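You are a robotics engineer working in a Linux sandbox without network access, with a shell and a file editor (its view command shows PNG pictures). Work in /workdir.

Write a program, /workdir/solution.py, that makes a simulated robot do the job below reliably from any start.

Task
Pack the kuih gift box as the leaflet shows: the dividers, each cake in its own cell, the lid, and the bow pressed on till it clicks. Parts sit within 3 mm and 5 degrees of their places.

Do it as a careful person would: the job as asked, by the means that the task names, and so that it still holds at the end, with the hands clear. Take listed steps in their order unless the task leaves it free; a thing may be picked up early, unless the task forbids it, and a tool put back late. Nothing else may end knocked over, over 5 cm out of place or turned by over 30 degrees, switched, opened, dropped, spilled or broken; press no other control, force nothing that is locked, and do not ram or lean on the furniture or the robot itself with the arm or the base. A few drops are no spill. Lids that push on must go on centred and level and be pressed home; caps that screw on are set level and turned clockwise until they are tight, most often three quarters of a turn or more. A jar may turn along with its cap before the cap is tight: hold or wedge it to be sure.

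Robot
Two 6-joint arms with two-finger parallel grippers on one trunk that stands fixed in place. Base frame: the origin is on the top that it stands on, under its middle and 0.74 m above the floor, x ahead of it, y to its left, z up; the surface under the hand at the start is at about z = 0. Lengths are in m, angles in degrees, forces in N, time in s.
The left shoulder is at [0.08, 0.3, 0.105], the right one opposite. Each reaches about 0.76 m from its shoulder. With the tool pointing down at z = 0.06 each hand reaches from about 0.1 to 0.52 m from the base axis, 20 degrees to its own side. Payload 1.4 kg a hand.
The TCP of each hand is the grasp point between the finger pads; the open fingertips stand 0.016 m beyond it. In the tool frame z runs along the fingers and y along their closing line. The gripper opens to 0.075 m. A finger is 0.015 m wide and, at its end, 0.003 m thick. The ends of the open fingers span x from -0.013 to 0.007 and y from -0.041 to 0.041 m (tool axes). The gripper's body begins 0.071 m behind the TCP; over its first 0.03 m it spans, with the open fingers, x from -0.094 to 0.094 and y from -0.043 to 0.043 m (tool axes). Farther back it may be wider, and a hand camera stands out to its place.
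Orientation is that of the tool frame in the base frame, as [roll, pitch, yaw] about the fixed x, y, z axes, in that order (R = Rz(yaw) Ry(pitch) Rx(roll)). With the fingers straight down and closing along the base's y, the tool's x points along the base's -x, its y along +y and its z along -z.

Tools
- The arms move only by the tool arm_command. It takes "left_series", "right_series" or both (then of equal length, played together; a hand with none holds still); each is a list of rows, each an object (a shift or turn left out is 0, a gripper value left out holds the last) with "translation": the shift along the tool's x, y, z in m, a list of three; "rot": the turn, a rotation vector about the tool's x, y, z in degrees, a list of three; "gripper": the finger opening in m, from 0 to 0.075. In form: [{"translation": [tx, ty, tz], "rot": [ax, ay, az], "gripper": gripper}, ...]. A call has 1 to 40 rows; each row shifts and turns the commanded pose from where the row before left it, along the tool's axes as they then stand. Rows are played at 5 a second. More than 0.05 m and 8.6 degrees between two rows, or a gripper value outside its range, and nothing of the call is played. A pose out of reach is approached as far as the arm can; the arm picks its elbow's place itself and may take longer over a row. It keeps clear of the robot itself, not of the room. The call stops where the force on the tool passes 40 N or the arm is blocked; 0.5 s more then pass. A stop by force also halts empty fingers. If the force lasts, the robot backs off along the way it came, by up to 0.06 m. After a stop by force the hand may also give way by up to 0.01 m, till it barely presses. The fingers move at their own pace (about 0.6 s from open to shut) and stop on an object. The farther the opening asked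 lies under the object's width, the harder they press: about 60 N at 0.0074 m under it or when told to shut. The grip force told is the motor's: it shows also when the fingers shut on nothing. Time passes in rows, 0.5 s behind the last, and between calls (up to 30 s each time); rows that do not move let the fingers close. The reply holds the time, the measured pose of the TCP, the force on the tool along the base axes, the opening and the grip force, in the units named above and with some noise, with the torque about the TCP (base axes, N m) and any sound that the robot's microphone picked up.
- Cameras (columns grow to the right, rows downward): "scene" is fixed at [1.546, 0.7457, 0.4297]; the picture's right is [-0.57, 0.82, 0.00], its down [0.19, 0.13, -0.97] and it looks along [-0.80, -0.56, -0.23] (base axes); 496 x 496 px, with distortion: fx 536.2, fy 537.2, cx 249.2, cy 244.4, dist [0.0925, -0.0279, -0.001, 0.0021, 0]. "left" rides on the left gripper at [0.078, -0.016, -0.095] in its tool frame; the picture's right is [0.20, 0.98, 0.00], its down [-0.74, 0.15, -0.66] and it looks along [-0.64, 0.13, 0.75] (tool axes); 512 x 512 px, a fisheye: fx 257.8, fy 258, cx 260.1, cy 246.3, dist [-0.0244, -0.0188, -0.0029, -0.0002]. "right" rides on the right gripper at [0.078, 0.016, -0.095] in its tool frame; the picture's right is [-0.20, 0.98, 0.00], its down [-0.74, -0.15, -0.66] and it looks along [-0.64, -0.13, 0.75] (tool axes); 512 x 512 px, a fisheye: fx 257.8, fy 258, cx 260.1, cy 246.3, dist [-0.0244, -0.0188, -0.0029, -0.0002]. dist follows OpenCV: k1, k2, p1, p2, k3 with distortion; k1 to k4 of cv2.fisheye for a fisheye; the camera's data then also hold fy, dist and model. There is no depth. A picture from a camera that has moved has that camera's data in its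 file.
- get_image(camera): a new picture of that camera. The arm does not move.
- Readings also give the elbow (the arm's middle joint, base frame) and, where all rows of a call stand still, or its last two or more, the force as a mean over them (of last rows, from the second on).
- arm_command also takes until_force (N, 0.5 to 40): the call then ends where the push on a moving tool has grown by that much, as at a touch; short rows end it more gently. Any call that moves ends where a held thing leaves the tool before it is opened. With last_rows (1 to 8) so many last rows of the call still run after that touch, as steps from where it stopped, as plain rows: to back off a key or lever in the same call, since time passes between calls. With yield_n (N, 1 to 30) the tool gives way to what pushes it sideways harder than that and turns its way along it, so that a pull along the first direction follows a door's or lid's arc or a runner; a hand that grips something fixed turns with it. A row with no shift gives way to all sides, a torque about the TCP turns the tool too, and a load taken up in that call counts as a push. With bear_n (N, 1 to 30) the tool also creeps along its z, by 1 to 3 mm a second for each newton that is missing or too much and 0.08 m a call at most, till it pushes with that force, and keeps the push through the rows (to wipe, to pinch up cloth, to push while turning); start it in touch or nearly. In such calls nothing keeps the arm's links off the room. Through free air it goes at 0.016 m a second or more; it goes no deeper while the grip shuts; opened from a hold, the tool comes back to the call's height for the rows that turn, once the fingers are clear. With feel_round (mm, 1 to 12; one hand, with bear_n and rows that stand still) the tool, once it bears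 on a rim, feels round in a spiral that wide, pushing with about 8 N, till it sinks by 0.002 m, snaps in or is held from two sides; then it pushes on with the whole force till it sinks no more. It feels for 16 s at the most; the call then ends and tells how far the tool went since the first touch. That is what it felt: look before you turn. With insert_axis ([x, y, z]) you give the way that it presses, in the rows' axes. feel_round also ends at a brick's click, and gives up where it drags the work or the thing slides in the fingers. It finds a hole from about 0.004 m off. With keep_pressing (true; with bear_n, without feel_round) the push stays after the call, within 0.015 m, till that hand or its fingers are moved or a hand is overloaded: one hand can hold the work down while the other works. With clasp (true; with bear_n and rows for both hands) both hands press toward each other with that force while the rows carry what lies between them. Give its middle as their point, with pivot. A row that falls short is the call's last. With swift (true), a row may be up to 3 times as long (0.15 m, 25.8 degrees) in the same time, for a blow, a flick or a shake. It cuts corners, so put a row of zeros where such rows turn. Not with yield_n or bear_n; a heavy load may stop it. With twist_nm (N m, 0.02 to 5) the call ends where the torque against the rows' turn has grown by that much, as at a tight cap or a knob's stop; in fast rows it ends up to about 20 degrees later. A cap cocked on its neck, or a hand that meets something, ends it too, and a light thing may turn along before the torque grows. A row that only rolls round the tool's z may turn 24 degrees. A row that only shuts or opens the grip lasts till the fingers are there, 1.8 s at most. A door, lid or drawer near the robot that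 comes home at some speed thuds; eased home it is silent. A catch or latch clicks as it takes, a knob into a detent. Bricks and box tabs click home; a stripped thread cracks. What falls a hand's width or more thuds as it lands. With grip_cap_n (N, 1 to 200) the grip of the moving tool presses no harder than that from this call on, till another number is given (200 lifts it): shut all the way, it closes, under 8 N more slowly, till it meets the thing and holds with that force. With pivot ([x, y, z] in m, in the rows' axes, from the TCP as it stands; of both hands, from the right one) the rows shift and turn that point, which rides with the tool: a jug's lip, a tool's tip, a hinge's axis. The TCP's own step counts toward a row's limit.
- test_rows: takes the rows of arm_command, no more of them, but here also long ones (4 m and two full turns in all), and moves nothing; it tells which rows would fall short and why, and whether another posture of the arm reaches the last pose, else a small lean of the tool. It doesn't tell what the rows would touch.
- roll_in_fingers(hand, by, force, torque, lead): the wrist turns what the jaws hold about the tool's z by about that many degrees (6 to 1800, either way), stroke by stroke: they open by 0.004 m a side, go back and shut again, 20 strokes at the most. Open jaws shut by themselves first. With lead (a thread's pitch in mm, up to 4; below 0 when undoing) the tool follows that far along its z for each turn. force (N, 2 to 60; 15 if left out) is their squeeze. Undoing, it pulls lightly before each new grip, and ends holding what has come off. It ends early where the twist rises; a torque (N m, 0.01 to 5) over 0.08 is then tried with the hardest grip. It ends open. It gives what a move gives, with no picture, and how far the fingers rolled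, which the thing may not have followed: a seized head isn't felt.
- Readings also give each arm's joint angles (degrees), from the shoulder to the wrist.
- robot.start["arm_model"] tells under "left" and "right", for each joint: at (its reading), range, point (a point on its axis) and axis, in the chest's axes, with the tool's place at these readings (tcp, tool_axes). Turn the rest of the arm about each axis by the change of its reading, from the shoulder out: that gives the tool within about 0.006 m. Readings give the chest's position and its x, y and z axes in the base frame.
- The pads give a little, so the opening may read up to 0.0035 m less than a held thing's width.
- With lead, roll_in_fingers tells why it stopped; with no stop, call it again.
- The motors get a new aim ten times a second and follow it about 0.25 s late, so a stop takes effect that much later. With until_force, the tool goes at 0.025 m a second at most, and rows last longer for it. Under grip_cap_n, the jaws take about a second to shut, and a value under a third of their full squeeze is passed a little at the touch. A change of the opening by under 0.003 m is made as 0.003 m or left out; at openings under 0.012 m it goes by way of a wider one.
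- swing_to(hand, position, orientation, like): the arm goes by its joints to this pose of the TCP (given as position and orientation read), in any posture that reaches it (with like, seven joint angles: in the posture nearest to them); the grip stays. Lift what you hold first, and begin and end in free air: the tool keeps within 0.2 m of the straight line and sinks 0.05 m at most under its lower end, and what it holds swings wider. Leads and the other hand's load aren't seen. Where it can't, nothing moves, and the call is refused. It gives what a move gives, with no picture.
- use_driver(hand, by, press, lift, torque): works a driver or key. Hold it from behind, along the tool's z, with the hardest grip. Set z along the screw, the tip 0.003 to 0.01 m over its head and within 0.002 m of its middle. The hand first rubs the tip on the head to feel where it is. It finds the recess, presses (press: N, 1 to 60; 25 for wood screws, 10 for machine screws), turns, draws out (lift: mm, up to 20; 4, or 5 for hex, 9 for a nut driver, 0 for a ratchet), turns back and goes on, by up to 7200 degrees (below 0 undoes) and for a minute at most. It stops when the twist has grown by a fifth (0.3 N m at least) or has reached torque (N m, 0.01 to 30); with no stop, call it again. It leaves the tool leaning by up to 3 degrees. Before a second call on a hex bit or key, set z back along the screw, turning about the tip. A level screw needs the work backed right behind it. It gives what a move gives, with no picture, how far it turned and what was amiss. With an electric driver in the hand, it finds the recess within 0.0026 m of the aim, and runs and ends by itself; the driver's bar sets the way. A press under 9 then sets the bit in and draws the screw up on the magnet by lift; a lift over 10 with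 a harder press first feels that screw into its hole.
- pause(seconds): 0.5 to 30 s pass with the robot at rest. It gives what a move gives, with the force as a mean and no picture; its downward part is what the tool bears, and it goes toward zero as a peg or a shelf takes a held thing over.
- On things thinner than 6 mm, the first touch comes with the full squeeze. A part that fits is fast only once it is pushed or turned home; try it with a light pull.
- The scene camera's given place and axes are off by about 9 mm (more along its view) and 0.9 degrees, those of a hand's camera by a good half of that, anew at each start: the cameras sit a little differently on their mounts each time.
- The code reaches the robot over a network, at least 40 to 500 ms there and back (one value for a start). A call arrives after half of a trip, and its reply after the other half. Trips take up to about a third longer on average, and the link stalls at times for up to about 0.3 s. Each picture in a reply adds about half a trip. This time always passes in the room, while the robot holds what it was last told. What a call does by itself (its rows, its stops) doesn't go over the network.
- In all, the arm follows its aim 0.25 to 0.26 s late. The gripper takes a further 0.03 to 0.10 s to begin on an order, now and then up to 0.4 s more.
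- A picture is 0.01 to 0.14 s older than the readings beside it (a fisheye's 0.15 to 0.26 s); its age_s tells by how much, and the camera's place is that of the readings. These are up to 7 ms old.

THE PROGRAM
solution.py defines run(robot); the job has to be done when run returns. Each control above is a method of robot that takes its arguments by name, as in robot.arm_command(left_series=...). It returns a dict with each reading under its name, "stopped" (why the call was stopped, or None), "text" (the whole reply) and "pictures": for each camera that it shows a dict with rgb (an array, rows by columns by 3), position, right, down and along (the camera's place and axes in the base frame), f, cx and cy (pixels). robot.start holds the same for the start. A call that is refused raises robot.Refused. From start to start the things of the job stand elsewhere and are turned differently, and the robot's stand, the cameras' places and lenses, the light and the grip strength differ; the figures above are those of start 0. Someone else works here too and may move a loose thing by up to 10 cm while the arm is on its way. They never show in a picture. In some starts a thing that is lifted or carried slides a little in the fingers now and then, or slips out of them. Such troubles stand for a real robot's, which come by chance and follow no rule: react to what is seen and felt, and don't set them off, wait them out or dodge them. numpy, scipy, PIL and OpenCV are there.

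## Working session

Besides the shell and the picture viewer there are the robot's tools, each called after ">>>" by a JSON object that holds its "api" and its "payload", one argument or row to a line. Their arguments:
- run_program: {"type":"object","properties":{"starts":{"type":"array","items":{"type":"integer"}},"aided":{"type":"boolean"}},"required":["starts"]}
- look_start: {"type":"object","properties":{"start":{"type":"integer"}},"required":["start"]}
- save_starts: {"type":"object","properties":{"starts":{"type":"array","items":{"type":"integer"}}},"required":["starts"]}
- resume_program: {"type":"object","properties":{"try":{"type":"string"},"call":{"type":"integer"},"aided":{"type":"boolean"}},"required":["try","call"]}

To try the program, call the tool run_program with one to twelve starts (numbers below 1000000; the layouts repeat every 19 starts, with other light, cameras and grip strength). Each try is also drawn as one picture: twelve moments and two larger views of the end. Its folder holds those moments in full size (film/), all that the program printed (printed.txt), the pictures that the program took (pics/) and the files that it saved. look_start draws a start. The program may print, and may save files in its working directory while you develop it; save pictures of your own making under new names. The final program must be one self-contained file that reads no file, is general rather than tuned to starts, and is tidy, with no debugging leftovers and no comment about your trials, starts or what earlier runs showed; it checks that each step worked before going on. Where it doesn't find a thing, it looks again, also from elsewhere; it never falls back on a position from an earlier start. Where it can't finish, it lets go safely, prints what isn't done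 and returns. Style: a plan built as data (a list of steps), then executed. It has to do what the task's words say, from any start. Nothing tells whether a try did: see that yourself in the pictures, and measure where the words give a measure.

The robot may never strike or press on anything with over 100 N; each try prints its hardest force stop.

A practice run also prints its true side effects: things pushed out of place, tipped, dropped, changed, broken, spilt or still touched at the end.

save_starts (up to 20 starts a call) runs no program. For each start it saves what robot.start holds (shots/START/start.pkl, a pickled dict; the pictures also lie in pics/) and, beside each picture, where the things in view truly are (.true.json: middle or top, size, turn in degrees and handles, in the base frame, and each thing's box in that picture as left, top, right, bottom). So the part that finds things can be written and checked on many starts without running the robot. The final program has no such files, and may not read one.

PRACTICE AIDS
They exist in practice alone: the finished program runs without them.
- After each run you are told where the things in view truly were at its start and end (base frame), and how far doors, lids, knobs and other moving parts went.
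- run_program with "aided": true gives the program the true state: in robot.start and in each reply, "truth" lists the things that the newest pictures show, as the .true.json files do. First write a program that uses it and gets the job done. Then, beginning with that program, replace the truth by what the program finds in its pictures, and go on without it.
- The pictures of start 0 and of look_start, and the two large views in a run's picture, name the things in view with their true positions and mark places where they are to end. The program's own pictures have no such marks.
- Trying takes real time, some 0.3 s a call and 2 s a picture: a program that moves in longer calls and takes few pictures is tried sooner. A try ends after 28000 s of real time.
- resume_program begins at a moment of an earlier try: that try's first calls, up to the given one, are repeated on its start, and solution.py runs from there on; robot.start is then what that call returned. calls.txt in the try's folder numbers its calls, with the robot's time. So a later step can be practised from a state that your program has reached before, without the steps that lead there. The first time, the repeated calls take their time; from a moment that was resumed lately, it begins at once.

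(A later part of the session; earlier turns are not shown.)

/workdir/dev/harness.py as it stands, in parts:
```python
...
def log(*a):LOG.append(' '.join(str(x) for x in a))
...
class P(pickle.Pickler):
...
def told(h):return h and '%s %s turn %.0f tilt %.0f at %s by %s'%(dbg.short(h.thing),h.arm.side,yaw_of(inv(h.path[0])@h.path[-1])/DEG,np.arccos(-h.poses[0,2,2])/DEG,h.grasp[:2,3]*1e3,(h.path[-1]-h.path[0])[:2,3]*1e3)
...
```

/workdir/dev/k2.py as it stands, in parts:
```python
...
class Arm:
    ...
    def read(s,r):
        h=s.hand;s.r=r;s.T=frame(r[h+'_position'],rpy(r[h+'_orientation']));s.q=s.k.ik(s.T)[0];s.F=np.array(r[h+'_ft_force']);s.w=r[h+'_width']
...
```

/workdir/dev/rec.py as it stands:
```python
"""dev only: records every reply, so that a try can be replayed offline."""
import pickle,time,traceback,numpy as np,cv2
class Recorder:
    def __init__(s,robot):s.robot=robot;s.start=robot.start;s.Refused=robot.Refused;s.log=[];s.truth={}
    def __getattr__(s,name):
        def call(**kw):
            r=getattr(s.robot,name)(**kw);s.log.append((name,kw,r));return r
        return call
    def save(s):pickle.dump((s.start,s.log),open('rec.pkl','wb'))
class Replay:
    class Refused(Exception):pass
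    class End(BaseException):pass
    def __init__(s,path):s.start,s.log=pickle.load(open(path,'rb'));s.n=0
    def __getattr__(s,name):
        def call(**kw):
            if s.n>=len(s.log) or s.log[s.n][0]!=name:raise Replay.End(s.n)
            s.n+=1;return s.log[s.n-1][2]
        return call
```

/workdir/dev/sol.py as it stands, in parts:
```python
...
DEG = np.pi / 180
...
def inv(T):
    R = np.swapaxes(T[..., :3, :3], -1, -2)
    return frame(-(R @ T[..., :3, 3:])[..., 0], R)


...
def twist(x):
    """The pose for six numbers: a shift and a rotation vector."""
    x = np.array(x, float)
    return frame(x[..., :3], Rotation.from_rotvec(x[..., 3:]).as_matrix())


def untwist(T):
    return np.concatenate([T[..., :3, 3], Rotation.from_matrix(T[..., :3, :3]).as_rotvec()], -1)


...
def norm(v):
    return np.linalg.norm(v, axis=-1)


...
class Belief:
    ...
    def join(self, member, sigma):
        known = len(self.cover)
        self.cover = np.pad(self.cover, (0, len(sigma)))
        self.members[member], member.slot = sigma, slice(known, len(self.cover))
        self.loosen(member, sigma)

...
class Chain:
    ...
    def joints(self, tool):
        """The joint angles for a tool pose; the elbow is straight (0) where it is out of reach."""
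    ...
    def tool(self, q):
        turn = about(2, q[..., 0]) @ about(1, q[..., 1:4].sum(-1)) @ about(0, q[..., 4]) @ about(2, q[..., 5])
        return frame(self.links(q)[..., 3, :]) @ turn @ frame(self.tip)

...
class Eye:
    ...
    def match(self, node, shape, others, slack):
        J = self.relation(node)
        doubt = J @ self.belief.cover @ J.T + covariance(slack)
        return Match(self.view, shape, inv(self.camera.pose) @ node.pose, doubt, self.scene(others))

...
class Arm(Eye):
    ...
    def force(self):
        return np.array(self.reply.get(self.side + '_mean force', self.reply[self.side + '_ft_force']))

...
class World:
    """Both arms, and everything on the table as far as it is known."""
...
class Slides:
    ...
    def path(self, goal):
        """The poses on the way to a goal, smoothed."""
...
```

View /workdir/dev/v.png

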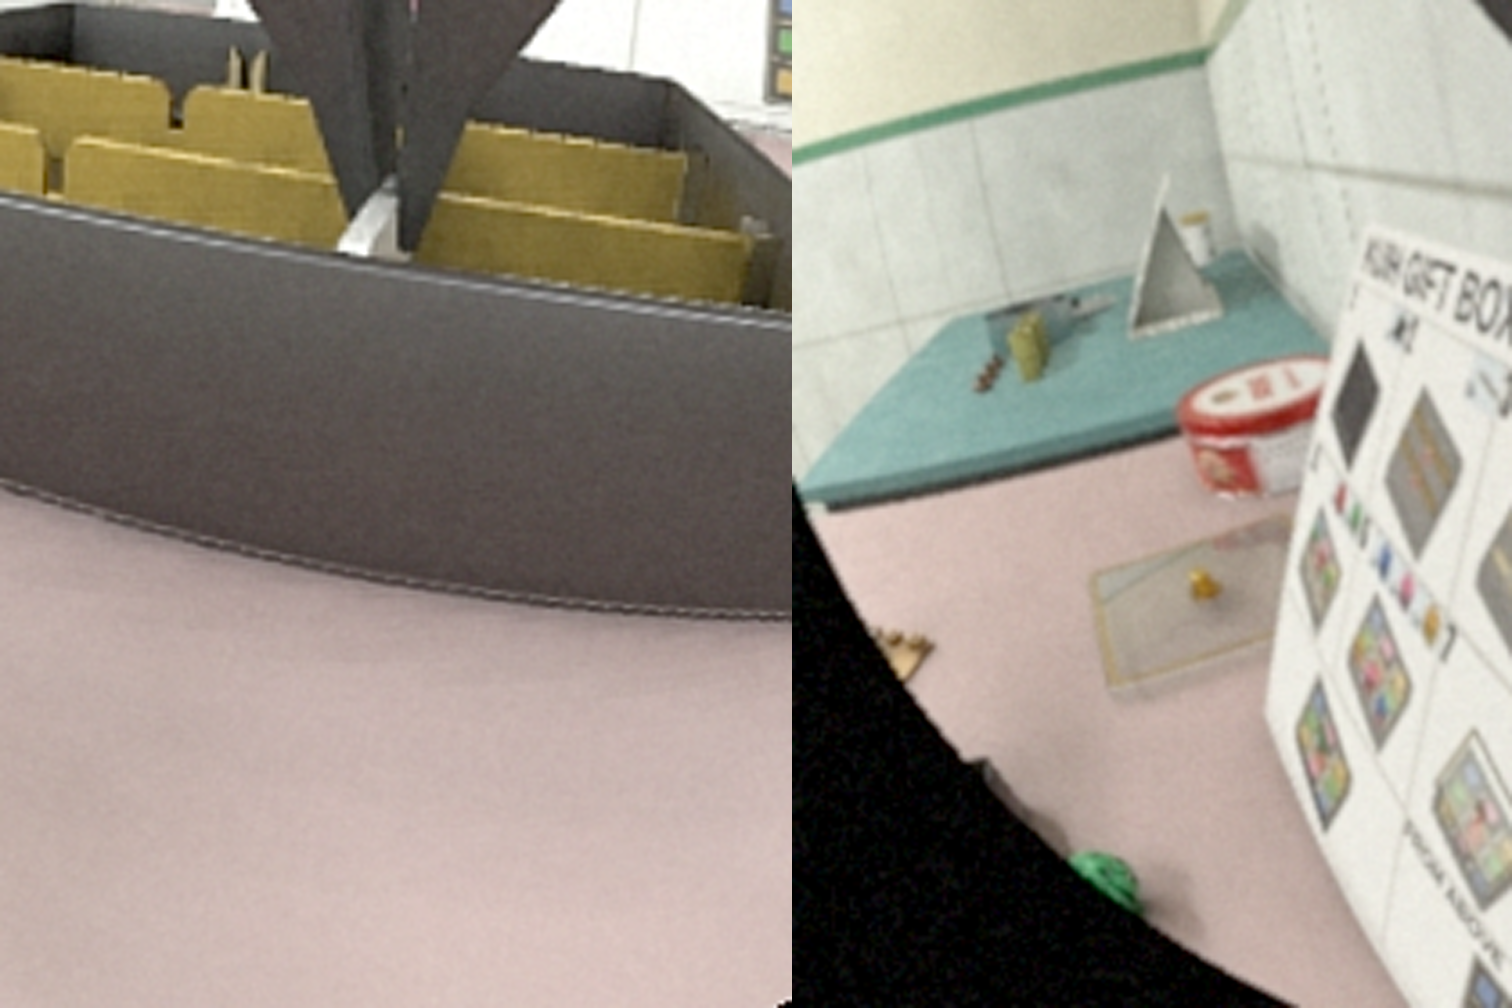

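```bash
cd /workdir/dev; cat > /tmp/d.py <<'EOF'
import sys;sys.path.insert(0,'/workdir/dev')
from harness import *
import glob,re
for d in sorted(glob.glob('/workdir/runs/07[26]*/')):
    L=open(d+'log.txt').read().split('\n');R=Replay(d+'rec.pkl');pics=[r for n,k,r in R.log if n=='get_image'];step='';out=''
    for l in L:
        if l.startswith('STEP'):step=l;out+=' |' if 'divider of' in l else ''
        if 'divider of' in step and l.startswith('look') and len(out)<150:
            k=int(l.split()[1]);ds=[t for t in pics[k-1].get('truth',[]) if 'divider' in t['name']]
            if 'inhand' in l:
                t=max(ds,key=lambda t:t['centre'][2]);out+=' %d'%t['tilt']
            else:out+=' (%d)'%max([t['tilt'] for t in ds]+[-1])
    print(d[14:],out)
EOF
python3 /tmp/d.py
```

```text
072_start22/ 
072_start32/ 
072_start34/ 
072_start35/ 
072_start37/ 
072_start40/ 
076_start106/  | (0) (0) 1 1 3 3 (0) (0) | (0) (0) 1 0 4 4 (0) (0) | (0) (0) 0 0 4 4 (0) (0) | (0) (0) 1 0 4 4 (0) (0)
076_start107/  | (0) (0) 1 0 5 5 (0) (0) | (0) (0) 0 1 4 5 (0) (0) | (0) (0) 0 0 4 4 (0) (0) | (0) (0) 0 0 4 4 (0) (0)
076_start108/  | (0) (0) 0 0 4 4 (0) (0) | (0) (0) 0 0 4 4 (0) (0) | (0) (0) 6 6 10 9 4 9 9 4 8 8 3 8 8 4 8 8 3 8 8 3 7 7
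076_start109/  | (0) (0) 0 1 5 5 (0) (0) | (0) (0) 0 0 5 5 (0) (0) | (0) (0) 0 0 5 5 (0) (0) | (0) (0) 0 0 5 5 (0) (0)
076_start48/  | (0) (0) 1 0 4 4 (0) (0) | (0) (0) 1 0 4 4 (0) (0) | (0) (0) 1 1 4 4 (0) (0) | (0) (0) 0 0 4 5 (0) (0)
076_start56/  | (0) (0) 0 0 5 4 (0) (0) | (0) (0) 0 0 5 4 (0) (0) | (0) (0) 0 0 4 4 (0) (0) | (0) (0) 0 0 5 5 (0) (0)
```

```bash
cd /workdir/dev; cat > /tmp/k.py <<'EOF'
import sys;sys.path.insert(0,'/workdir/dev')
from harness import *
import glob
np.set_printoptions(precision=2)
for d in sorted(glob.glob('/workdir/runs/076*/'))[::2]:
    R=Replay(d+'rec.pkl');W=World(R);X=[];Y=[]
    for n,kw,r in R.log:
        if n!='arm_command':continue
        a=W.arms['right_series' in kw];rows=kw[a.side+'_series']
        for row in rows:a.aim=a.aim@twist(np.r_[row['translation'],np.array(row['rot'])*DEG])
        T=a.told(r)
        if r['stopped'] or 'out of reach' in r['text']:a.aim=T;continue
        q=a.chain.joints(T);P=a.chain.tool(q+1e-6*np.eye(7,6,-1))
        J=np.c_[(P[1:]-P[0])[:,:3,3],untwist(P[1:]@inv(P[0]))[:,3:]]/1e-6
        X.append(q-a.chain.joints(a.aim));Y.append(J@np.r_[r[a.side+'_ft_force'],r[a.side+'_torque']])
    X=np.array(X);Y=np.array(Y);ok=abs(X).max(1)<.2;X=X[ok];Y=Y[ok]
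    K=[np.polyfit(X[:,j],Y[:,j],1) for j in range(6)]
    print(d[14:],'K',np.array(K)[:,0],'corr',np.array([np.corrcoef(X[:,j],Y[:,j])[0,1] for j in range(6)]))
EOF
python3 /tmp/k.py; cat > /tmp/d.py <<'EOF'
import glob,re,numpy as np
for f in sorted(glob.glob('/workdir/runs/07[1-6]*/log.txt')):
    L=open(f).read().split('\n');out=[];run=[]
    for l in L:
        m=re.match(r' +\d+ t\d+ . 3 p \[(.*?)\].*F \[(.*?)\]',l)
        if m and 'miss' not in l:run.append(np.array((m.group(1)+' '+m.group(2)).split(),float))
        else:
            if len(run)>1 and run[-1][5]>8:out.append('n%d slid %.1f F %s'%(len(run),np.linalg.norm((run[-1]-run[0])[:2]),run[-1][3:].round()))
            run=[]
    print(f[14:-8],' | '.join(out))
EOF
python3 /tmp/d.py
```

```text
076_start106/ K [19.06 54.74 28.43 -7.99  6.05  1.52] corr [ 0.23  0.58  0.27 -0.13  0.32  0.09]
076_start108/ K [18.83 40.76 23.36  2.78  4.99  0.5 ] corr [0.21 0.55 0.21 0.04 0.32 0.03]
076_start48/ K [  5.86  46.75  50.82 -11.25   0.11   0.99] corr [ 0.1   0.48  0.46 -0.18  0.    0.07]
071_start28 n3 slid 0.5 F [-8.  1. 17.]
071_start31 n9 slid 0.5 F [-4. -6. 16.]
071_start32 n7 slid 1.1 F [-3. -3. 15.]
071_start33 n8 slid 0.5 F [-5. -4. 16.]
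071_start34 
071_start36 n6 slid 1.0 F [-4. -3. 15.]
072_start22 n7 slid 0.7 F [-6. -9. 17.] | n2 slid 0.3 F [ 2. -1. 12.]
072_start32 n8 slid 1.4 F [-4. -2. 16.] | n3 slid 0.3 F [ 3. -1. 12.]
072_start34 n5 slid 0.2 F [-4. -2. 15.]
072_start35 n6 slid 0.6 F [-1. -0. 16.] | n3 slid 0.2 F [ 2.  1. 11.]
072_start37 n3 slid 0.6 F [-8. -1. 19.]
072_start40 n3 slid 0.2 F [-1. -0. 17.]
074_start105 n7 slid 1.1 F [-5. -3. 16.] | n2 slid 0.4 F [ 4. -1. 10.]
075_start106 
075_start107 
075_start108 
075_start109 
075_start48 
075_start56 
076_start106 n8 slid 1.7 F [-7. -4. 16.]
076_start107 n11 slid 10.4 F [-3. -7. 15.]
076_start108 
076_start109 n7 slid 0.6 F [-4. -5. 15.]
076_start48 n6 slid 0.3 F [-3. -3. 15.]
076_start56 n3 slid 0.4 F [-6. -2. 17.]
```

```bash
cd /workdir/dev; cat > /tmp/k.py <<'EOF'
import sys;sys.path.insert(0,'/workdir/dev')
from harness import *
import glob
np.set_printoptions(precision=2)
X=[];Y=[];Z=[]
for d in sorted(glob.glob('/workdir/runs/07[1246]*/')):
    R=Replay(d+'rec.pkl');W=World(R)
    for n,kw,r in R.log:
        if n!='arm_command':continue
        a=W.arms['right_series' in kw];rows=kw[a.side+'_series']
        for row in rows:a.aim=a.aim@twist(np.r_[row['translation'],np.array(row['rot'])*DEG])
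        T=a.told(r);a.reply=r
        if r['stopped'] or 'out of reach' in r['text']:a.aim=T;continue
        q=a.chain.joints(T);P=a.chain.tool(q+1e-6*np.eye(7,6,-1))
        J=np.c_[(P[1:]-P[0])[:,:3,3],untwist(P[1:]@inv(P[0]))[:,3:]]/1e-6
        if len(rows)==3 and norm(np.array(rows[1]['translation']))<1e-9 and a.force[2]>6 and 'gripper' not in rows[0]:
            X.append(q-a.chain.joints(a.aim));Y.append(J[:,:3]@a.force);Z.append(np.r_[a.force,r[a.side+'_torque'],J[:,:3].ravel()])
X=np.array(X);Y=np.array(Y);pickle.dump((X,Y,Z),open('/tmp/k.pkl','wb'));print(len(X))
for j in range(6):
    k=np.polyfit(Y[:,j],X[:,j]/DEG,1);print(j,'deg/Nm',k,'corr %.2f'%np.corrcoef(X[:,j],Y[:,j])[0,1],'mean dq %.2f tau %.2f sd %.2f'%(X[:,j].mean()/DEG,Y[:,j].mean(),Y[:,j].std()))
print(np.array(Z)[:,:6].mean(0))
EOF
python3 /tmp/k.py
```

```text
103
0 deg/Nm [0.24 0.01] corr 0.54 mean dq 0.06 tau 0.20 sd 0.42
1 deg/Nm [0.64 1.24] corr 0.89 mean dq -2.14 tau -5.30 sd 1.92
2 deg/Nm [ 0.38 -0.29] corr 0.56 mean dq -1.70 tau -3.64 sd 0.74
3 deg/Nm [0.42 3.8 ] corr 0.16 mean dq 3.40 tau -0.94 sd 0.47
4 deg/Nm [1.24 0.05] corr 0.54 mean dq 0.07 tau 0.02 sd 0.16
5 deg/Nm [ 1.76 -0.02] corr 0.31 mean dq 0.01 tau 0.02 sd 0.05
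[-0.91 -1.05 11.23 -0.11  0.15 -0.  ]
```

```bash
cd /workdir/dev; for r in 076_start107 076_start106 072_start22; do grep -A60 "STEP.* lid" ../runs/$r/log.txt | grep -v "miss\|look\|^[A-Z]" | grep " 3 p" | head -11 | sed 's/  */ /g' | cut -c1-100; echo; done
```

```text
 438 t768 r 3 p [351.2 242.7 62. ] lag [-0.5 0.1 -0. ] F [2.4 3.5 1.3] w14.8 g53.1 
 439 t769 r 3 p [351.7 243.7 61.5] lag [-1.1 -0.9 -7.5] F [3.7 6.1 3.5] w14.8 g53.0 
 440 t770 r 3 p [351.8 243.4 60.3] lag [ -2.5 0.2 -14.3] F [2. 2.5 4. ] w14.8 g53.2 
 441 t772 r 3 p [351.9 243.6 60.5] lag [ -1.1 -0.8 -22.5] F [1. 0.3 7.6] w14.8 g53.3 
 442 t773 r 3 p [351.7 243.8 59.9] lag [ -0.8 -1. -29.8] F [ 0.1 -0.8 7.8] w14.8 g52.8 
 443 t774 r 3 p [351.6 243.9 59.4] lag [ -0.8 -1.1 -37.3] F [-0.6 -1.4 9.6] w14.8 g52.6 
 444 t776 r 3 p [351.4 244.2 58.7] lag [ -0.5 -1.4 -44.6] F [-0.2 -3.2 13.6] w14.8 g53.4 
 445 t777 r 3 p [350.7 244.5 58.4] lag [ -0.6 -1.3 -50.5] F [-1.7 -5. 13.2] w14.8 g53.1 
 446 t779 r 3 p [350.3 244.9 58.2] lag [ -0.6 -1.5 -57.3] F [-2.7 -6.8 13.8] w14.8 g53.1 
 447 t780 r 3 p [354. 252.5 57.4] lag [ -4.4 -9.1 -62.5] F [-4. -8.5 11.6] w14.8 g52.7 
 448 t781 r 3 p [354. 252.7 57. ] lag [ -4.3 -9.3 -70.1] F [-2.7 -6.9 15. ] w14.8 g52.8 

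 442 t780 r 3 p [505.7 57.8 60.3] lag [ 0.6 -0.8 -6.4] F [-0.1 0.5 1.1] w14.7 g55.1 
 443 t781 r 3 p [506.5 58.4 60.2] lag [ -0.2 -1.4 -14.3] F [1.8 2.9 6. ] w14.7 g54.9 
 444 t782 r 3 p [506.9 58. 59.8] lag [ -0.2 -1.5 -21.8] F [1.2 2.7 8.3] w14.7 g54.9 
 445 t784 r 3 p [507.6 57.2 59.2] lag [ -0.3 -1.5 -29.1] F [-0.3 1.4 10.1] w14.7 g54.7 
 446 t785 r 3 p [507.5 57.3 58.7] lag [ -0.3 -1.6 -36.6] F [-2.3 0. 11.9] w14.7 g55.1 
 447 t786 r 3 p [507.5 57.7 58.5] lag [ -0.3 -2. -44.3] F [-4. -1.6 13.6] w14.7 g55.3 
 448 t788 r 3 p [507.5 57.9 58.1] lag [ -0.3 -2.2 -50.1] F [-5.1 -1.9 14.8] w14.7 g55.1 
 449 t789 r 3 p [507.4 58. 58. ] lag [ -0.3 -2.3 -54. ] F [-7.1 -3.5 15.5] w14.7 g55.1 
```

```bash
cd /workdir/dev; ls; wc -l src/*.py; cat NOTES* | head -80
```

```text
__pycache__
acc.py
ag.py
all.txt
arm0.py
arm1.py
arm2.py
b.sh
ba.py
base.py
bench.py
bf.py
bg.py
box1.pkl
box1.py
box2.pkl
box2.py
build.py
bv.py
bx.py
col1.py
dall.sh
data.py
dbg.py
det1.py
dry.py
eb.py
eb2.py
ed.py
el.py
er.py
ev1.py
f.sh
final_073.py
fing1.py
fing2.py
fing3.py
fing4.py
fp.py
fr1.py
fr2.py
geo.py
geo2.py
grips.py
harness.py
hdbg.py
jl.py
jl2.py
k2.py
kin.py
lay.png
lay3.py
lay4.py
layouts.py
layouts2.py
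leaf1.py
lg.sh
m0.png
m12.png
m18.png
m6.png
models.py
mont.py
o21.pkl
o26.pkl
off.py
plot.py
px.pkl
rec.py
rect.py
res.sh
rk.py
rk2.py
rk3.py
rl.py
rows.py
rp.py
score.py
sdbg.py
sim.py
snap.py
sol.py
sol_071.py
src
src_072
src_073
stiff.py
sur1.py
svb.py
svb.sh
svx.py
t.py
tint1.py
top.py
tr.py
v.png
v1.png
vis.py
why.py
world.pkl
x1.py
x2.py
x3.py
x4.py
xf.py
xg.py
xg_cake.py
xh.py
xh2.py
xp.py
xr.py
xs.py
z.png
   204 src/a_geometry.py
   185 src/b_things.py
   301 src/c_seeing.py
   171 src/d_belief.py
   100 src/e_eye.py
   141 src/f_arm.py
   219 src/g_world.py
   163 src/h_moves.py
   365 src/i_ways.py
   346 src/j_work.py
    68 src/k_plan.py
  2263 totalcat: 'NOTES*': No such file or directory
```

```bash
cd /workdir/dev; cat src/j_work.py
```

```text
# ---------------------------------------------------------------- the work

TRIES = 7
SET_DOWN = spread(1.5, 1.5, 1.5, 1, 1, 2)       # how far a thing may move as the fingers shut on it or let it go
ON_TABLE = spread(2, 2, .3, .1, .1, 1.5)


class Packer(Planner):
    """Does the steps of the plan, and checks each."""

    def confirm(self, arm, *things):
        """Makes sure by a picture that these things are there, and about where they were thought to be."""
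        expected = [thing.pose for thing in things]
        self.look(arm, *things)
        for thing, pose in zip(things, expected):
            if thing.missed or thing.seen < self.looks - 1:
                raise Setback(f'the {thing.kind} is not seen', thing)
            if thing.parent is not arm.tool and self.astray(thing, pose, .012, 10 * DEG):
                raise Setback(f'the {thing.kind} is not where it was')

    @staticmethod
    def astray(thing, pose, *limits):
        """Whether a thing is farther from a pose than a distance or an angle, in all turns of its symmetry."""
        spin = yaw_of(inv(pose) @ thing.pose)
        spin -= wrap(spin, thing.period) * (thing.period > 45 * DEG)
        return (apart(pose @ about(2, spin), thing.pose) > limits).any()

    def shift_tool(self, arm, *goals, stride=.01):
        if arm.line(*goals, stride=stride):
            raise Setback('the hand was stopped')

    def lower(self, arm, *goals, within=6 * MM, stride=.004):
        """Lowers a held part slowly, and makes sure that it has not come to rest on something."""
        self.shift_tool(arm, *goals, stride=stride)
        if (arm.pose - goals[-1])[2, 3] > within:
            raise Setback(f'the {arm.held.kind} is caught on its way down')

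    def back_off(self, arm):
        """Lifts the tool clear: straight up, or backward too where the reach runs out."""
        upward = raised(arm.pose, .05)
        if arm.strain(arm.joints_for(upward)) < .6:
            self.shift_tool(arm, upward)
        else:
            self.shift_tool(arm, *[raised(arm.pose, *lift) for lift in PICK_LIFTS[1:]], stride=.008)

    def clear(self, arm):
        """Backs off if the tool is down among the things."""
        if arm.pose[2, 3] < .07 + .025 * (self.lid.parent is self.box):
            self.back_off(arm)

    @staticmethod
    def grips(arm, hold):
        """Whether the shut fingers have a thing of the right width between them."""
        if hold.shut:
            return arm.opening < hold.width + 4 * MM and (arm.opening > hold.shut + MM or arm.squeeze > 2)
        return .35 * hold.width < arm.opening < hold.width + 4 * MM and arm.squeeze > 5

    def seize(self, arm, thing, grasp):
        """Brings the open fingers round a thing, looking on the way, and shuts them."""
        hold, gape = HOLDS[thing.kind], self.gape(thing)
        wide = hold.width + hold.spare
        self.go(self.use(arm), arm.joints_for(raised(thing.pose @ grasp, *PICK_LIFTS[-1])), grip=wide)
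        if gape < wide:
            arm.grip(gape)
        self.confirm(arm, thing)
        self.shift_tool(arm, raised(thing.pose @ grasp, *PICK_LIFTS[1]))
        self.confirm(arm, thing)
        arm.settle(thing.pose @ grasp, MM * (1 + arm.strain(arm.q)))
        if hold.shut:
            arm.grip(hold.width + RUN_UP)
        arm.grip(hold.shut, hold.force)
        if not self.grips(arm, hold):
            arm.grip(gape)
            raise Setback(f'the grip on the {thing.kind} is amiss', thing)
        arm.held, thing.taken_at = thing, arm.pose
        squared = untwist(inv(arm.pose) @ thing.pose @ grasp) * [1, 0, 1, 0, 1, 0]
        thing.put(arm.tool, arm.pose @ twist(squared) @ inv(grasp), np.zeros(6))
        self.belief.loosen(thing, .6 * thing.play())

    def release(self, arm, parent, spare=8 * MM):
        thing, arm.held = arm.held, None
        thing.put(parent, thing.pose, SET_DOWN)
        arm.grip(HOLDS[thing.kind].width + spare)

    def lay_flat(self, thing, doubt, parent=None):
        pose = thing.pose
        thing.put(parent, flat(*pose[:2, 3], yaw_of(pose), self.level(thing.kind, pose)), doubt)

    def slide(self, haul):
        """Takes the box by its wall, and leads it over the table."""
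        arm = haul.arm
        self.seize(arm, self.box, haul.grasp)
        self.shift_tool(arm, *raised(haul.poses[1:], 1.5 * MM), haul.poses[-1], stride=.012)
        self.release(arm, None, 14 * MM)
        self.lay_flat(self.box, ON_TABLE)
        self.back_off(arm)
        self.confirm(arm, self.box)

    def tug(self, haul):
        """Takes a divider by its tip, swings the rack with it and draws it along its slot."""
        arm, divider, rack = haul.arm, haul.thing, self.rack
        self.seize(arm, divider, haul.grasp)
        rack.home = rack.pose if rack.home is None else rack.home
        poses = haul.poses @ inv(haul.poses[0]) @ arm.pose
        arm.line(*poses[1:], stride=.006)
        arm.line(arm.pose)
        self.release(arm, None, 14 * MM)
        rack.local = divider.pose @ inv(haul.after[divider])
        self.lay_flat(rack, spread(6, 2, .3, .1, .1, 2))
        divider.put(rack, rack.pose @ haul.after[divider], IN_RACK * [3, 2, 1, 4, 1, 4])
        self.back_off(arm)
        self.confirm(arm, divider)

    def stroke(self, haul):
        """Draws the lid along with a fingertip that bears lightly on it."""
        arm, lid, grasp = self.use(haul.arm), self.lid, haul.grasp
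        self.go(arm, arm.joints_for(raised(lid.pose @ grasp, *PICK_LIFTS[-1])), grip=haul.opening)
        self.confirm(arm, lid)
        self.shift_tool(arm, raised(lid.pose @ grasp, *PICK_LIFTS[1]))
        self.confirm(arm, lid)
        start = lid.pose
        arm.settle(raised(start @ grasp, 6 * MM), MM)
        self.shift_tool(arm, raised(start @ grasp, -10 * MM), stride=.004)
        if abs(arm.pose - start @ grasp)[2, 3] > 4.5 * MM:
            raise Setback('the fingertip has missed the lid', lid)
        touch = arm.pose
        stopped = arm.line(*raised(haul.path[1:] @ inv(haul.path[0]) @ start @ grasp, -10 * MM), stride=.007)
        lid.put(None, frame((arm.pose - touch)[:3, 3] * [1, 1, 0]) @ start, ROUGH / 2)
        if stopped:
            raise Setback('the hand was stopped', lid)
        self.back_off(arm)
        self.inspect(lid)

    def stage(self, parts, hauls=()):
        """Slides the box to where these parts go in with ease, and out of the way of these hauls."""
        stand = self.stand(parts, hauls)
        if stand:
            drag, turn = stand
            if (apart(drag.path[0], drag.path[-1]) > (.008, 2 * DEG)).any():
                self.slide(drag)
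            self.box.relabel(turn)

    def draw_dividers(self, parts):
        """Brings far dividers within reach; the box makes way if need be."""
        self.stage(parts, self.tugs(self.box))
        for _ in range(6):
            hauls = self.tugs()
            if not hauls:
                return
            self.tug(hauls[0])

    def draw_lid(self, parts):
        """Brings a far lid within reach, stroke by stroke; the box makes way if need be."""
        for _ in range(4):
            if self.lid_lack(self.lid.pose) < .02:
                return
            haul, unhindered = self.lid_haul(), self.lid_haul(self.box)
            lack = self.lid_lack(haul.path[-1]) if haul else np.inf
            if unhindered and self.lid_lack(unhindered.path[-1]) < lack - .015:
                self.stage(parts, [unhindered])
                haul = self.lid_haul()
            if haul is None:
                return
            self.stroke(haul)

    def bearing(self, way, offset):
        """The tool pose that has the held part at its place, but for an offset in the place's axes."""
        return self.seat(way.thing, way.place) @ offset @ inv(way.thing.local)

    def seat(self, thing, place):
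        """A place in the base frame; the bow's goes by the lid as it truly sits."""
        pose = self.box.pose @ place
        return frame(apply(self.lid.pose, [(0, 0, STUD_FOOT)])[0], pose[:3, :3]) if thing is self.bow else pose

    def set_cake(self, way):
        arm = way.arm
        self.shift_tool(arm, self.bearing(way, shift(z=.04)))
        self.confirm(arm, way.thing, self.box)
        self.lower(arm, self.bearing(way, shift(z=.038)), self.bearing(way, shift(z=.004)), stride=.008)
        arm.settle(self.bearing(way, shift(z=MM)), .7 * MM)
        self.release(arm, self.box)
        self.lay_flat(way.thing, ON_TABLE, self.box)

    def slot_divider(self, way):
        """Dips the far end in behind the rim, leads it to the far wall and lowers the near end after it."""
        arm, ahead = way.arm, -np.sign(way.grasp[0, 0])

        def pose(height, along, dip):
            far_end = shift(ahead * LENGTH / 2)
            dipped = far_end @ about(1, ahead * dip * DEG) @ inv(far_end)
            return self.bearing(way, shift(ahead * along, 0, height - FLOOR) @ dipped)

        self.shift_tool(arm, pose(.05, -.009, 2), pose(.036, -.009, 4.5))
        for height in (.033, .032):
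            self.confirm(arm, way.thing, self.box)
            arm.settle(pose(height, -.009, 4.5), MM, .12)
        heights = FLOOR + np.arange(0, .011, MM)
        q = arm.joints_for(np.array([pose(height, 0, 0) for height in heights]))
        low = heights[np.argmax(np.r_[self.room(arm, q, .011)[:-1] > MM, True])]
        self.shift_tool(arm, pose(.032, .002, 4.5), stride=.004)
        self.lower(arm, pose(.031, .003, 0), pose(.02, .003, 0))
        self.lower(arm, pose(low - 2 * MM, .002, 0), within=7 * MM)
        self.release(arm, self.box)
        way.thing.put(self.box, self.box.pose @ way.place, IN_SLOTS)

    def press_on(self, way):
        """Lowers the lid or the bow onto its seat, centred and level; the lid is pressed home as it is held."""
        arm, under = way.arm, self.lid if way.thing is self.bow else self.box
        aside = self.dice.uniform(-1, 1, 2) * min(self.setbacks, 2) * .7 * MM
        self.shift_tool(arm, self.bearing(way, shift(z=.024)))
        for height in (.02, .017 if way.thing is self.bow else .019):
            self.confirm(arm, way.thing, under)
            arm.settle(self.bearing(way, shift(*aside, height)), .6 * MM, way.thing.shape.radius)
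        self.lower(arm, self.bearing(way, shift(*aside, .004)))
        self.clicked = arm.press(15 if way.thing is self.lid else 2) and way.thing is self.bow
        self.release(arm, self.box, 12 * MM)
        self.belief.loosen(way.thing, ASKEW / 2)

    def click_bow(self):
        """Presses on the bow's top with the shut fingertips till it clicks."""
        top = lambda: apply(self.bow.pose, [(0, 0, self.bow.shape.high[2])])[0]
        arm, pose = self.poke(top())
        self.go(self.use(arm), arm.joints_for(raised(pose, .03)))
        arm.grip(0, 20)
        self.confirm(arm, self.bow, self.lid)
        pose = frame(top() - (pose @ [.003, 0, .0145, 0])[:3], pose[:3, :3])
        arm.settle(raised(pose, .005))
        self.shift_tool(arm, pose)
        self.clicked = arm.press(37)
        self.back_off(arm)
        self.look(arm, self.bow, self.lid)

    def sits(self, part):
        """Whether a part is seen at its place; before saying no, looks again from elsewhere."""
        thing, within = self.packed.get(part), (2 if part.family == 'cake' else 3.5) * MM
        if thing is None or thing.parent is not self.box:
            return False
        for again in (False, True):
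            if again or thing.seen != self.looks or part.family == 'divider':
                self.inspect(thing)
            if part.family == 'divider':
                ends = apply(inv(self.box.pose @ part.place) @ thing.pose, brick((-.085, .085), [0], [HEIGHT]))
                if (abs(ends[:, 1:] - [0, HEIGHT]) < 3.5 * MM).all():
                    thing.put(self.box, self.box.pose @ part.place, SNUG)
                    return True
            elif not self.astray(thing, self.seat(thing, part.place), within, 3.5 * DEG):
                if thing is self.lid:
                    thing.put(self.box, flat(*thing.pose[:2, 3], yaw_of(thing.pose), LID_SEAT), 3 * SNUG)
                return True
        return False

    def choose(self, part, ahead):
        """A way to put a part in; the lid or the box is first brought within reach where that is needed."""
        way = self.way(part)
        if part.kind == 'lid' and self.lid.parent is None and not (way and way.cost < 1.5):
            self.draw_lid([part])
            way = self.way(part)
        if way is None:
            self.stage([part, *ahead])
            way = self.way(part)
        if way is None:
            raise Setback(f'there is no way to take the {part.kind} to its place', *self.spares(part))
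        return way

    def bring(self, part, way):
        """Takes a part and brings it to its place."""
        arm, thing = way.arm, way.thing
        if arm.held is None:
            self.seize(arm, thing, way.grasp)
            self.packed[part] = thing
            self.back_off(arm)
            self.confirm(arm, thing)
        self.go(self.use(arm), arm.joints_for(self.bearing(way, shift(z=PUT_LIFTS[-1][0]))))
        self.confirm(arm, thing, self.lid if thing is self.bow else self.box)
        dict(divider=self.slot_divider, cake=self.set_cake, lid=self.press_on, bow=self.press_on)[part.family](way)
        self.back_off(arm)
        self.look(arm, thing, *[self.box] * (not self.covered(self.box)))

    def pack(self, part, ahead):
        """Puts a part in its place, unless it is there, and checks it; those ahead count if the box must move."""
        if not self.sits(part):
            self.bring(part, self.choose(part, ahead))
            if not self.sits(part):
                raise Setback(f'the {part.kind} does not sit right')
        if part.kind == 'bow' and not self.clicked:
            self.click_bow()
            if not (self.clicked and self.sits(part)):
                raise Setback('the bow has not clicked home')

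    def recover(self, doubted):
        """Gets the hands clear after a setback, and looks for what is in doubt."""
        for arm in self.arms:
            thing = arm.held
            if thing:
                arm.send(arm.aim[None].repeat(4, 0))
            if thing is self.box:
                self.release(arm, None, 14 * MM)
                self.lay_flat(thing, ON_TABLE)
            elif thing and not self.grips(arm, HOLDS[thing.kind]):
                arm.held, doubted = None, {thing, *doubted}
                self.lay_flat(thing, ROUGH)
            self.clear(arm)
        for thing in doubted:
            arm = self.holder(thing)
            if arm:
                self.park(arm)
                if self.look(arm, thing):
                    continue
                self.put_back(arm)
            self.inspect(thing)

    def put_back(self, arm):
        """Returns a held part to where it was taken from."""
        thing = arm.held
        self.go(self.use(arm), arm.joints_for(raised(thing.taken_at, *PICK_LIFTS[-1])))
        self.shift_tool(arm, *[raised(thing.taken_at, *lift) for lift in PICK_LIFTS[1::-1]], stride=.004)
        self.release(arm, None)
        self.lay_flat(thing, 3 * ON_TABLE)
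        self.back_off(arm)

    def persist(self, job, *details):
        """Does a job, and takes it up afresh after a setback."""
        doubted = None
        for self.setbacks in range(TRIES):
            try:
                if doubted is not None:
                    self.recover(doubted)
                return job(self, *details)
            except (Setback, self.robot.Refused) as setback:
                print('Setback:', setback)
                doubted = getattr(setback, 'doubted', ())
        raise Setback('too many setbacks')

    def let_go(self):
        """Puts back what a hand still holds, and tucks both arms in."""
        for arm in self.arms:
            try:
                self.persist(Packer.withdraw, arm)
            except Setback:
                print(f'The {arm.side} arm could not be tucked in.')

    def withdraw(self, arm):
        if arm.held:
            self.put_back(arm)
        self.clear(arm)
        self.park(arm)
```

```bash
cd /workdir/dev; cat src/f_arm.py
```

```text
# ---------------------------------------------------------------- moving

class Setback(Exception):
    """A move or a check did not go as meant; the things in doubt are looked for and the step is tried afresh."""

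    def __init__(self, what, *doubted):
        super().__init__(what)
        self.doubted = doubted


FRICTION = np.array([.14, .35, .13, .2, .22, .17]) * DEG     # how far each joint trails its command
STIFFNESS = 550                                              # of the arm in touch (N a metre)


class Arm(Eye):
    """One arm. Poses are true ones in the base frame, except aim: the commanded pose, as the robot reads it."""

    def __init__(self, robot, belief, side):
        super().__init__(belief, side, robot.start)
        self.robot, self.aim, self.lead = robot, self.told(robot.start), np.zeros(6)
        self.held, self.reply, self.clicks, self.shunned = None, robot.start, 0, []
        self.camera_y = round(self.camera.local[1, 3] / MM)

    @property
    def q(self):
        return self.flange.q

    @property
    def pose(self):
        return self.tool.pose

    @property
    def force(self):
        return np.array(self.reply.get(self.side + '_mean force', self.reply[self.side + '_ft_force']))

    @property
    def squeeze(self):
        return self.reply[self.side + '_grip_force']

    def joints_for(self, poses):
        return self.flange.joints_for(poses)

    def strain(self, q):
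        """How awkward each posture is: 0 at best, infinite where a joint is at its end or the reach runs out."""
        room = np.minimum(q - self.chain.low, self.chain.high - q) / DEG
        room[..., 2] = np.minimum(room[..., 2], (q[..., 2] / DEG - 10) / 2)
        dislike = sum(6 * np.exp(-(norm(q - shunned) / .25) ** 2) for shunned in self.shunned)
        return np.where(room.min(-1) > 1, (4 / (np.maximum(room, 1) + 3)).sum(-1) - .4 + dislike, np.inf)

    def balls(self, q, opening=None):
        """Balls that fill the hand and the arm's links in each posture."""
        opening = self.opening if opening is None else opening
        hand = carry(self.flange.pose_at(q), hand_balls(round(opening / MM), self.camera_y))
        parts = np.array([0, .4, .7, 1, 1.2, 1.45, 1.7, 2, 2.5])
        links = np.maximum(1 - abs(parts[:, None] - np.arange(4)), 0) @ self.chain.links(q)
        radii = np.broadcast_to(np.array([50, 40, 40, 55, 65, 55, 45, 42, 42])[:, None] * MM, links.shape[:-1] + (1,))
        return np.concatenate([hand, np.concatenate([links, radii], -1)], -2)

    def send(self, poses, grip=None, **options):
        """Commands these poses, one a row; tells why the robot stopped short, if it did."""
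        steps = untwist(inv(np.r_[[self.aim], poses[:-1]]) @ poses)
        rows = [dict(translation=step[:3].tolist(), rot=(step[3:] / DEG).tolist()) for step in steps]
        if grip is not None:
            rows[0]['gripper'] = float(np.clip(grip, 0, .075))
        for first in range(0, len(rows), 40):
            self.reply = self.robot.arm_command(**{self.side + '_series': rows[first:first + 40]}, **options)
            self.aim = poses[min(first + 40, len(rows)) - 1]
            self.moved(self.chain.joints(self.told(self.reply)))
            self.opening = self.reply[self.side + '_width']
            self.clicks += any(sound in str(self.reply.get('heard')) for sound in ('snap', 'click'))
            balked = 'out of reach' in self.reply['text']
            if balked:
                self.shunned.append(self.chain.joints(poses[-1]))
            if self.reply['stopped'] or balked:
                self.aim, self.lead = self.told(self.reply), np.zeros(6)
                return self.reply['stopped'] or 'out of reach'

    def follow(self, path, stride, free=False, **options):
        """Moves through these postures by at most stride a row, leading each joint by its friction."""
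        path = np.r_[[self.q], path]
        fine = np.concatenate([np.linspace(a, b, 12)[1:] for a, b in zip(path, path[1:])])
        start, leads = self.chain.joints(self.aim), [self.lead]
        for change in np.diff(fine, axis=0, prepend=path[:1]):
            leads.append(np.clip(leads[-1] + 3 * change, -FRICTION, FRICTION))
        fine = np.r_[[start], fine + leads[1:] + np.linspace(1, 0, len(fine))[:, None] * (start - self.q - self.lead)]
        poses = self.chain.tool(fine)
        steps = untwist(inv(poses[:-1]) @ poses[1:])
        way = np.r_[0, np.cumsum(np.maximum(norm(steps[:, :3]) / stride,
                                            norm(steps[:, 3:]) / min(stride * 5, 7.5 * DEG)) + 1e-9)]
        marks = np.linspace(0, way[-1], int(way[-1]) + 2)[1:]
        if way[-1] > 2:
            marks = np.r_[marks[0] / 3, marks[:-1], marks[-1] - marks[0] / 3, marks[-1]]
        rows = np.stack([np.interp(marks, way, joint) for joint in fine.T], -1)
        rows = np.r_[rows, rows[-1:].repeat(2 * free, 0)]
        self.lead = leads[-1]
        stopped = self.send(self.chain.tool(rows), **options)
        if free and not stopped:
            self.aim = self.chain.tool(rows[-1] + .3 * (self.q + self.lead - rows[-1]))
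        return stopped

    def line(self, *goals, stride=.01, **options):
        """Moves the tool straight to each of these poses in turn."""
        poses = [between(a, b, np.linspace(0, 1, 9)[1:]) for a, b in zip([self.pose, *goals], goals)]
        path = self.joints_for(np.concatenate(poses) @ inv(self.tool.local))
        if path[-1, 2] < 2 * DEG or (path[3:] < self.chain.low).any() or (path[3:] > self.chain.high).any():
            raise Setback('the way is out of reach')
        return self.follow(path, stride, **options)

    def miss(self, goal, lever=.04):
        """How far the tool is from a pose; height counts half, a turn as it shows at the end of the lever."""
        return np.hypot(norm((goal - self.pose)[:3, 3] * [1, 1, .5]), lever * apart(goal, self.pose)[1])

    def settle(self, goal, within=.8 * MM, lever=.04):
        """Brings the tool to rest closely at a pose in free air."""
        for _ in range(5):
            if self.miss(goal, lever) < within:
                return
            if self.line(goal, free=True) or (self.pose - goal)[2, 3] > 5 * MM and self.force[2] > 10:
                raise Setback('the hand met something')

    def press(self, force):
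        """Leans straight down, harder and harder, till the tool bears this force or something clicks."""
        clicks = self.clicks
        for _ in range(16):
            depth = np.clip((force + 2 - self.force[2]) / STIFFNESS, 3 * MM, 8 * MM)
            stopped = self.send((shift(z=-depth) @ self.aim)[None].repeat(3, 0))
            if stopped or self.clicks > clicks or self.force[2] > force:
                break
        self.send(between(self.aim, shift(z=-2 * MM) @ self.told(self.reply), [.25, .5, .75, 1]))
        return self.clicks > clicks

    def grip(self, opening, force=200):
        """Moves the fingers till they rest, pressing with no more than this force."""
        self.send(self.aim[None].repeat(2 if force > 8 else 5, 0), grip=opening, grip_cap_n=force)
        for _ in range(4):
            before = self.opening
            if abs(before - opening) < 1.6 * MM or self.squeeze > min(force, 40) * .7:
                break
            self.send(self.aim[None].repeat(2, 0))
            if abs(self.opening - before) < .4 * MM:
                break
```

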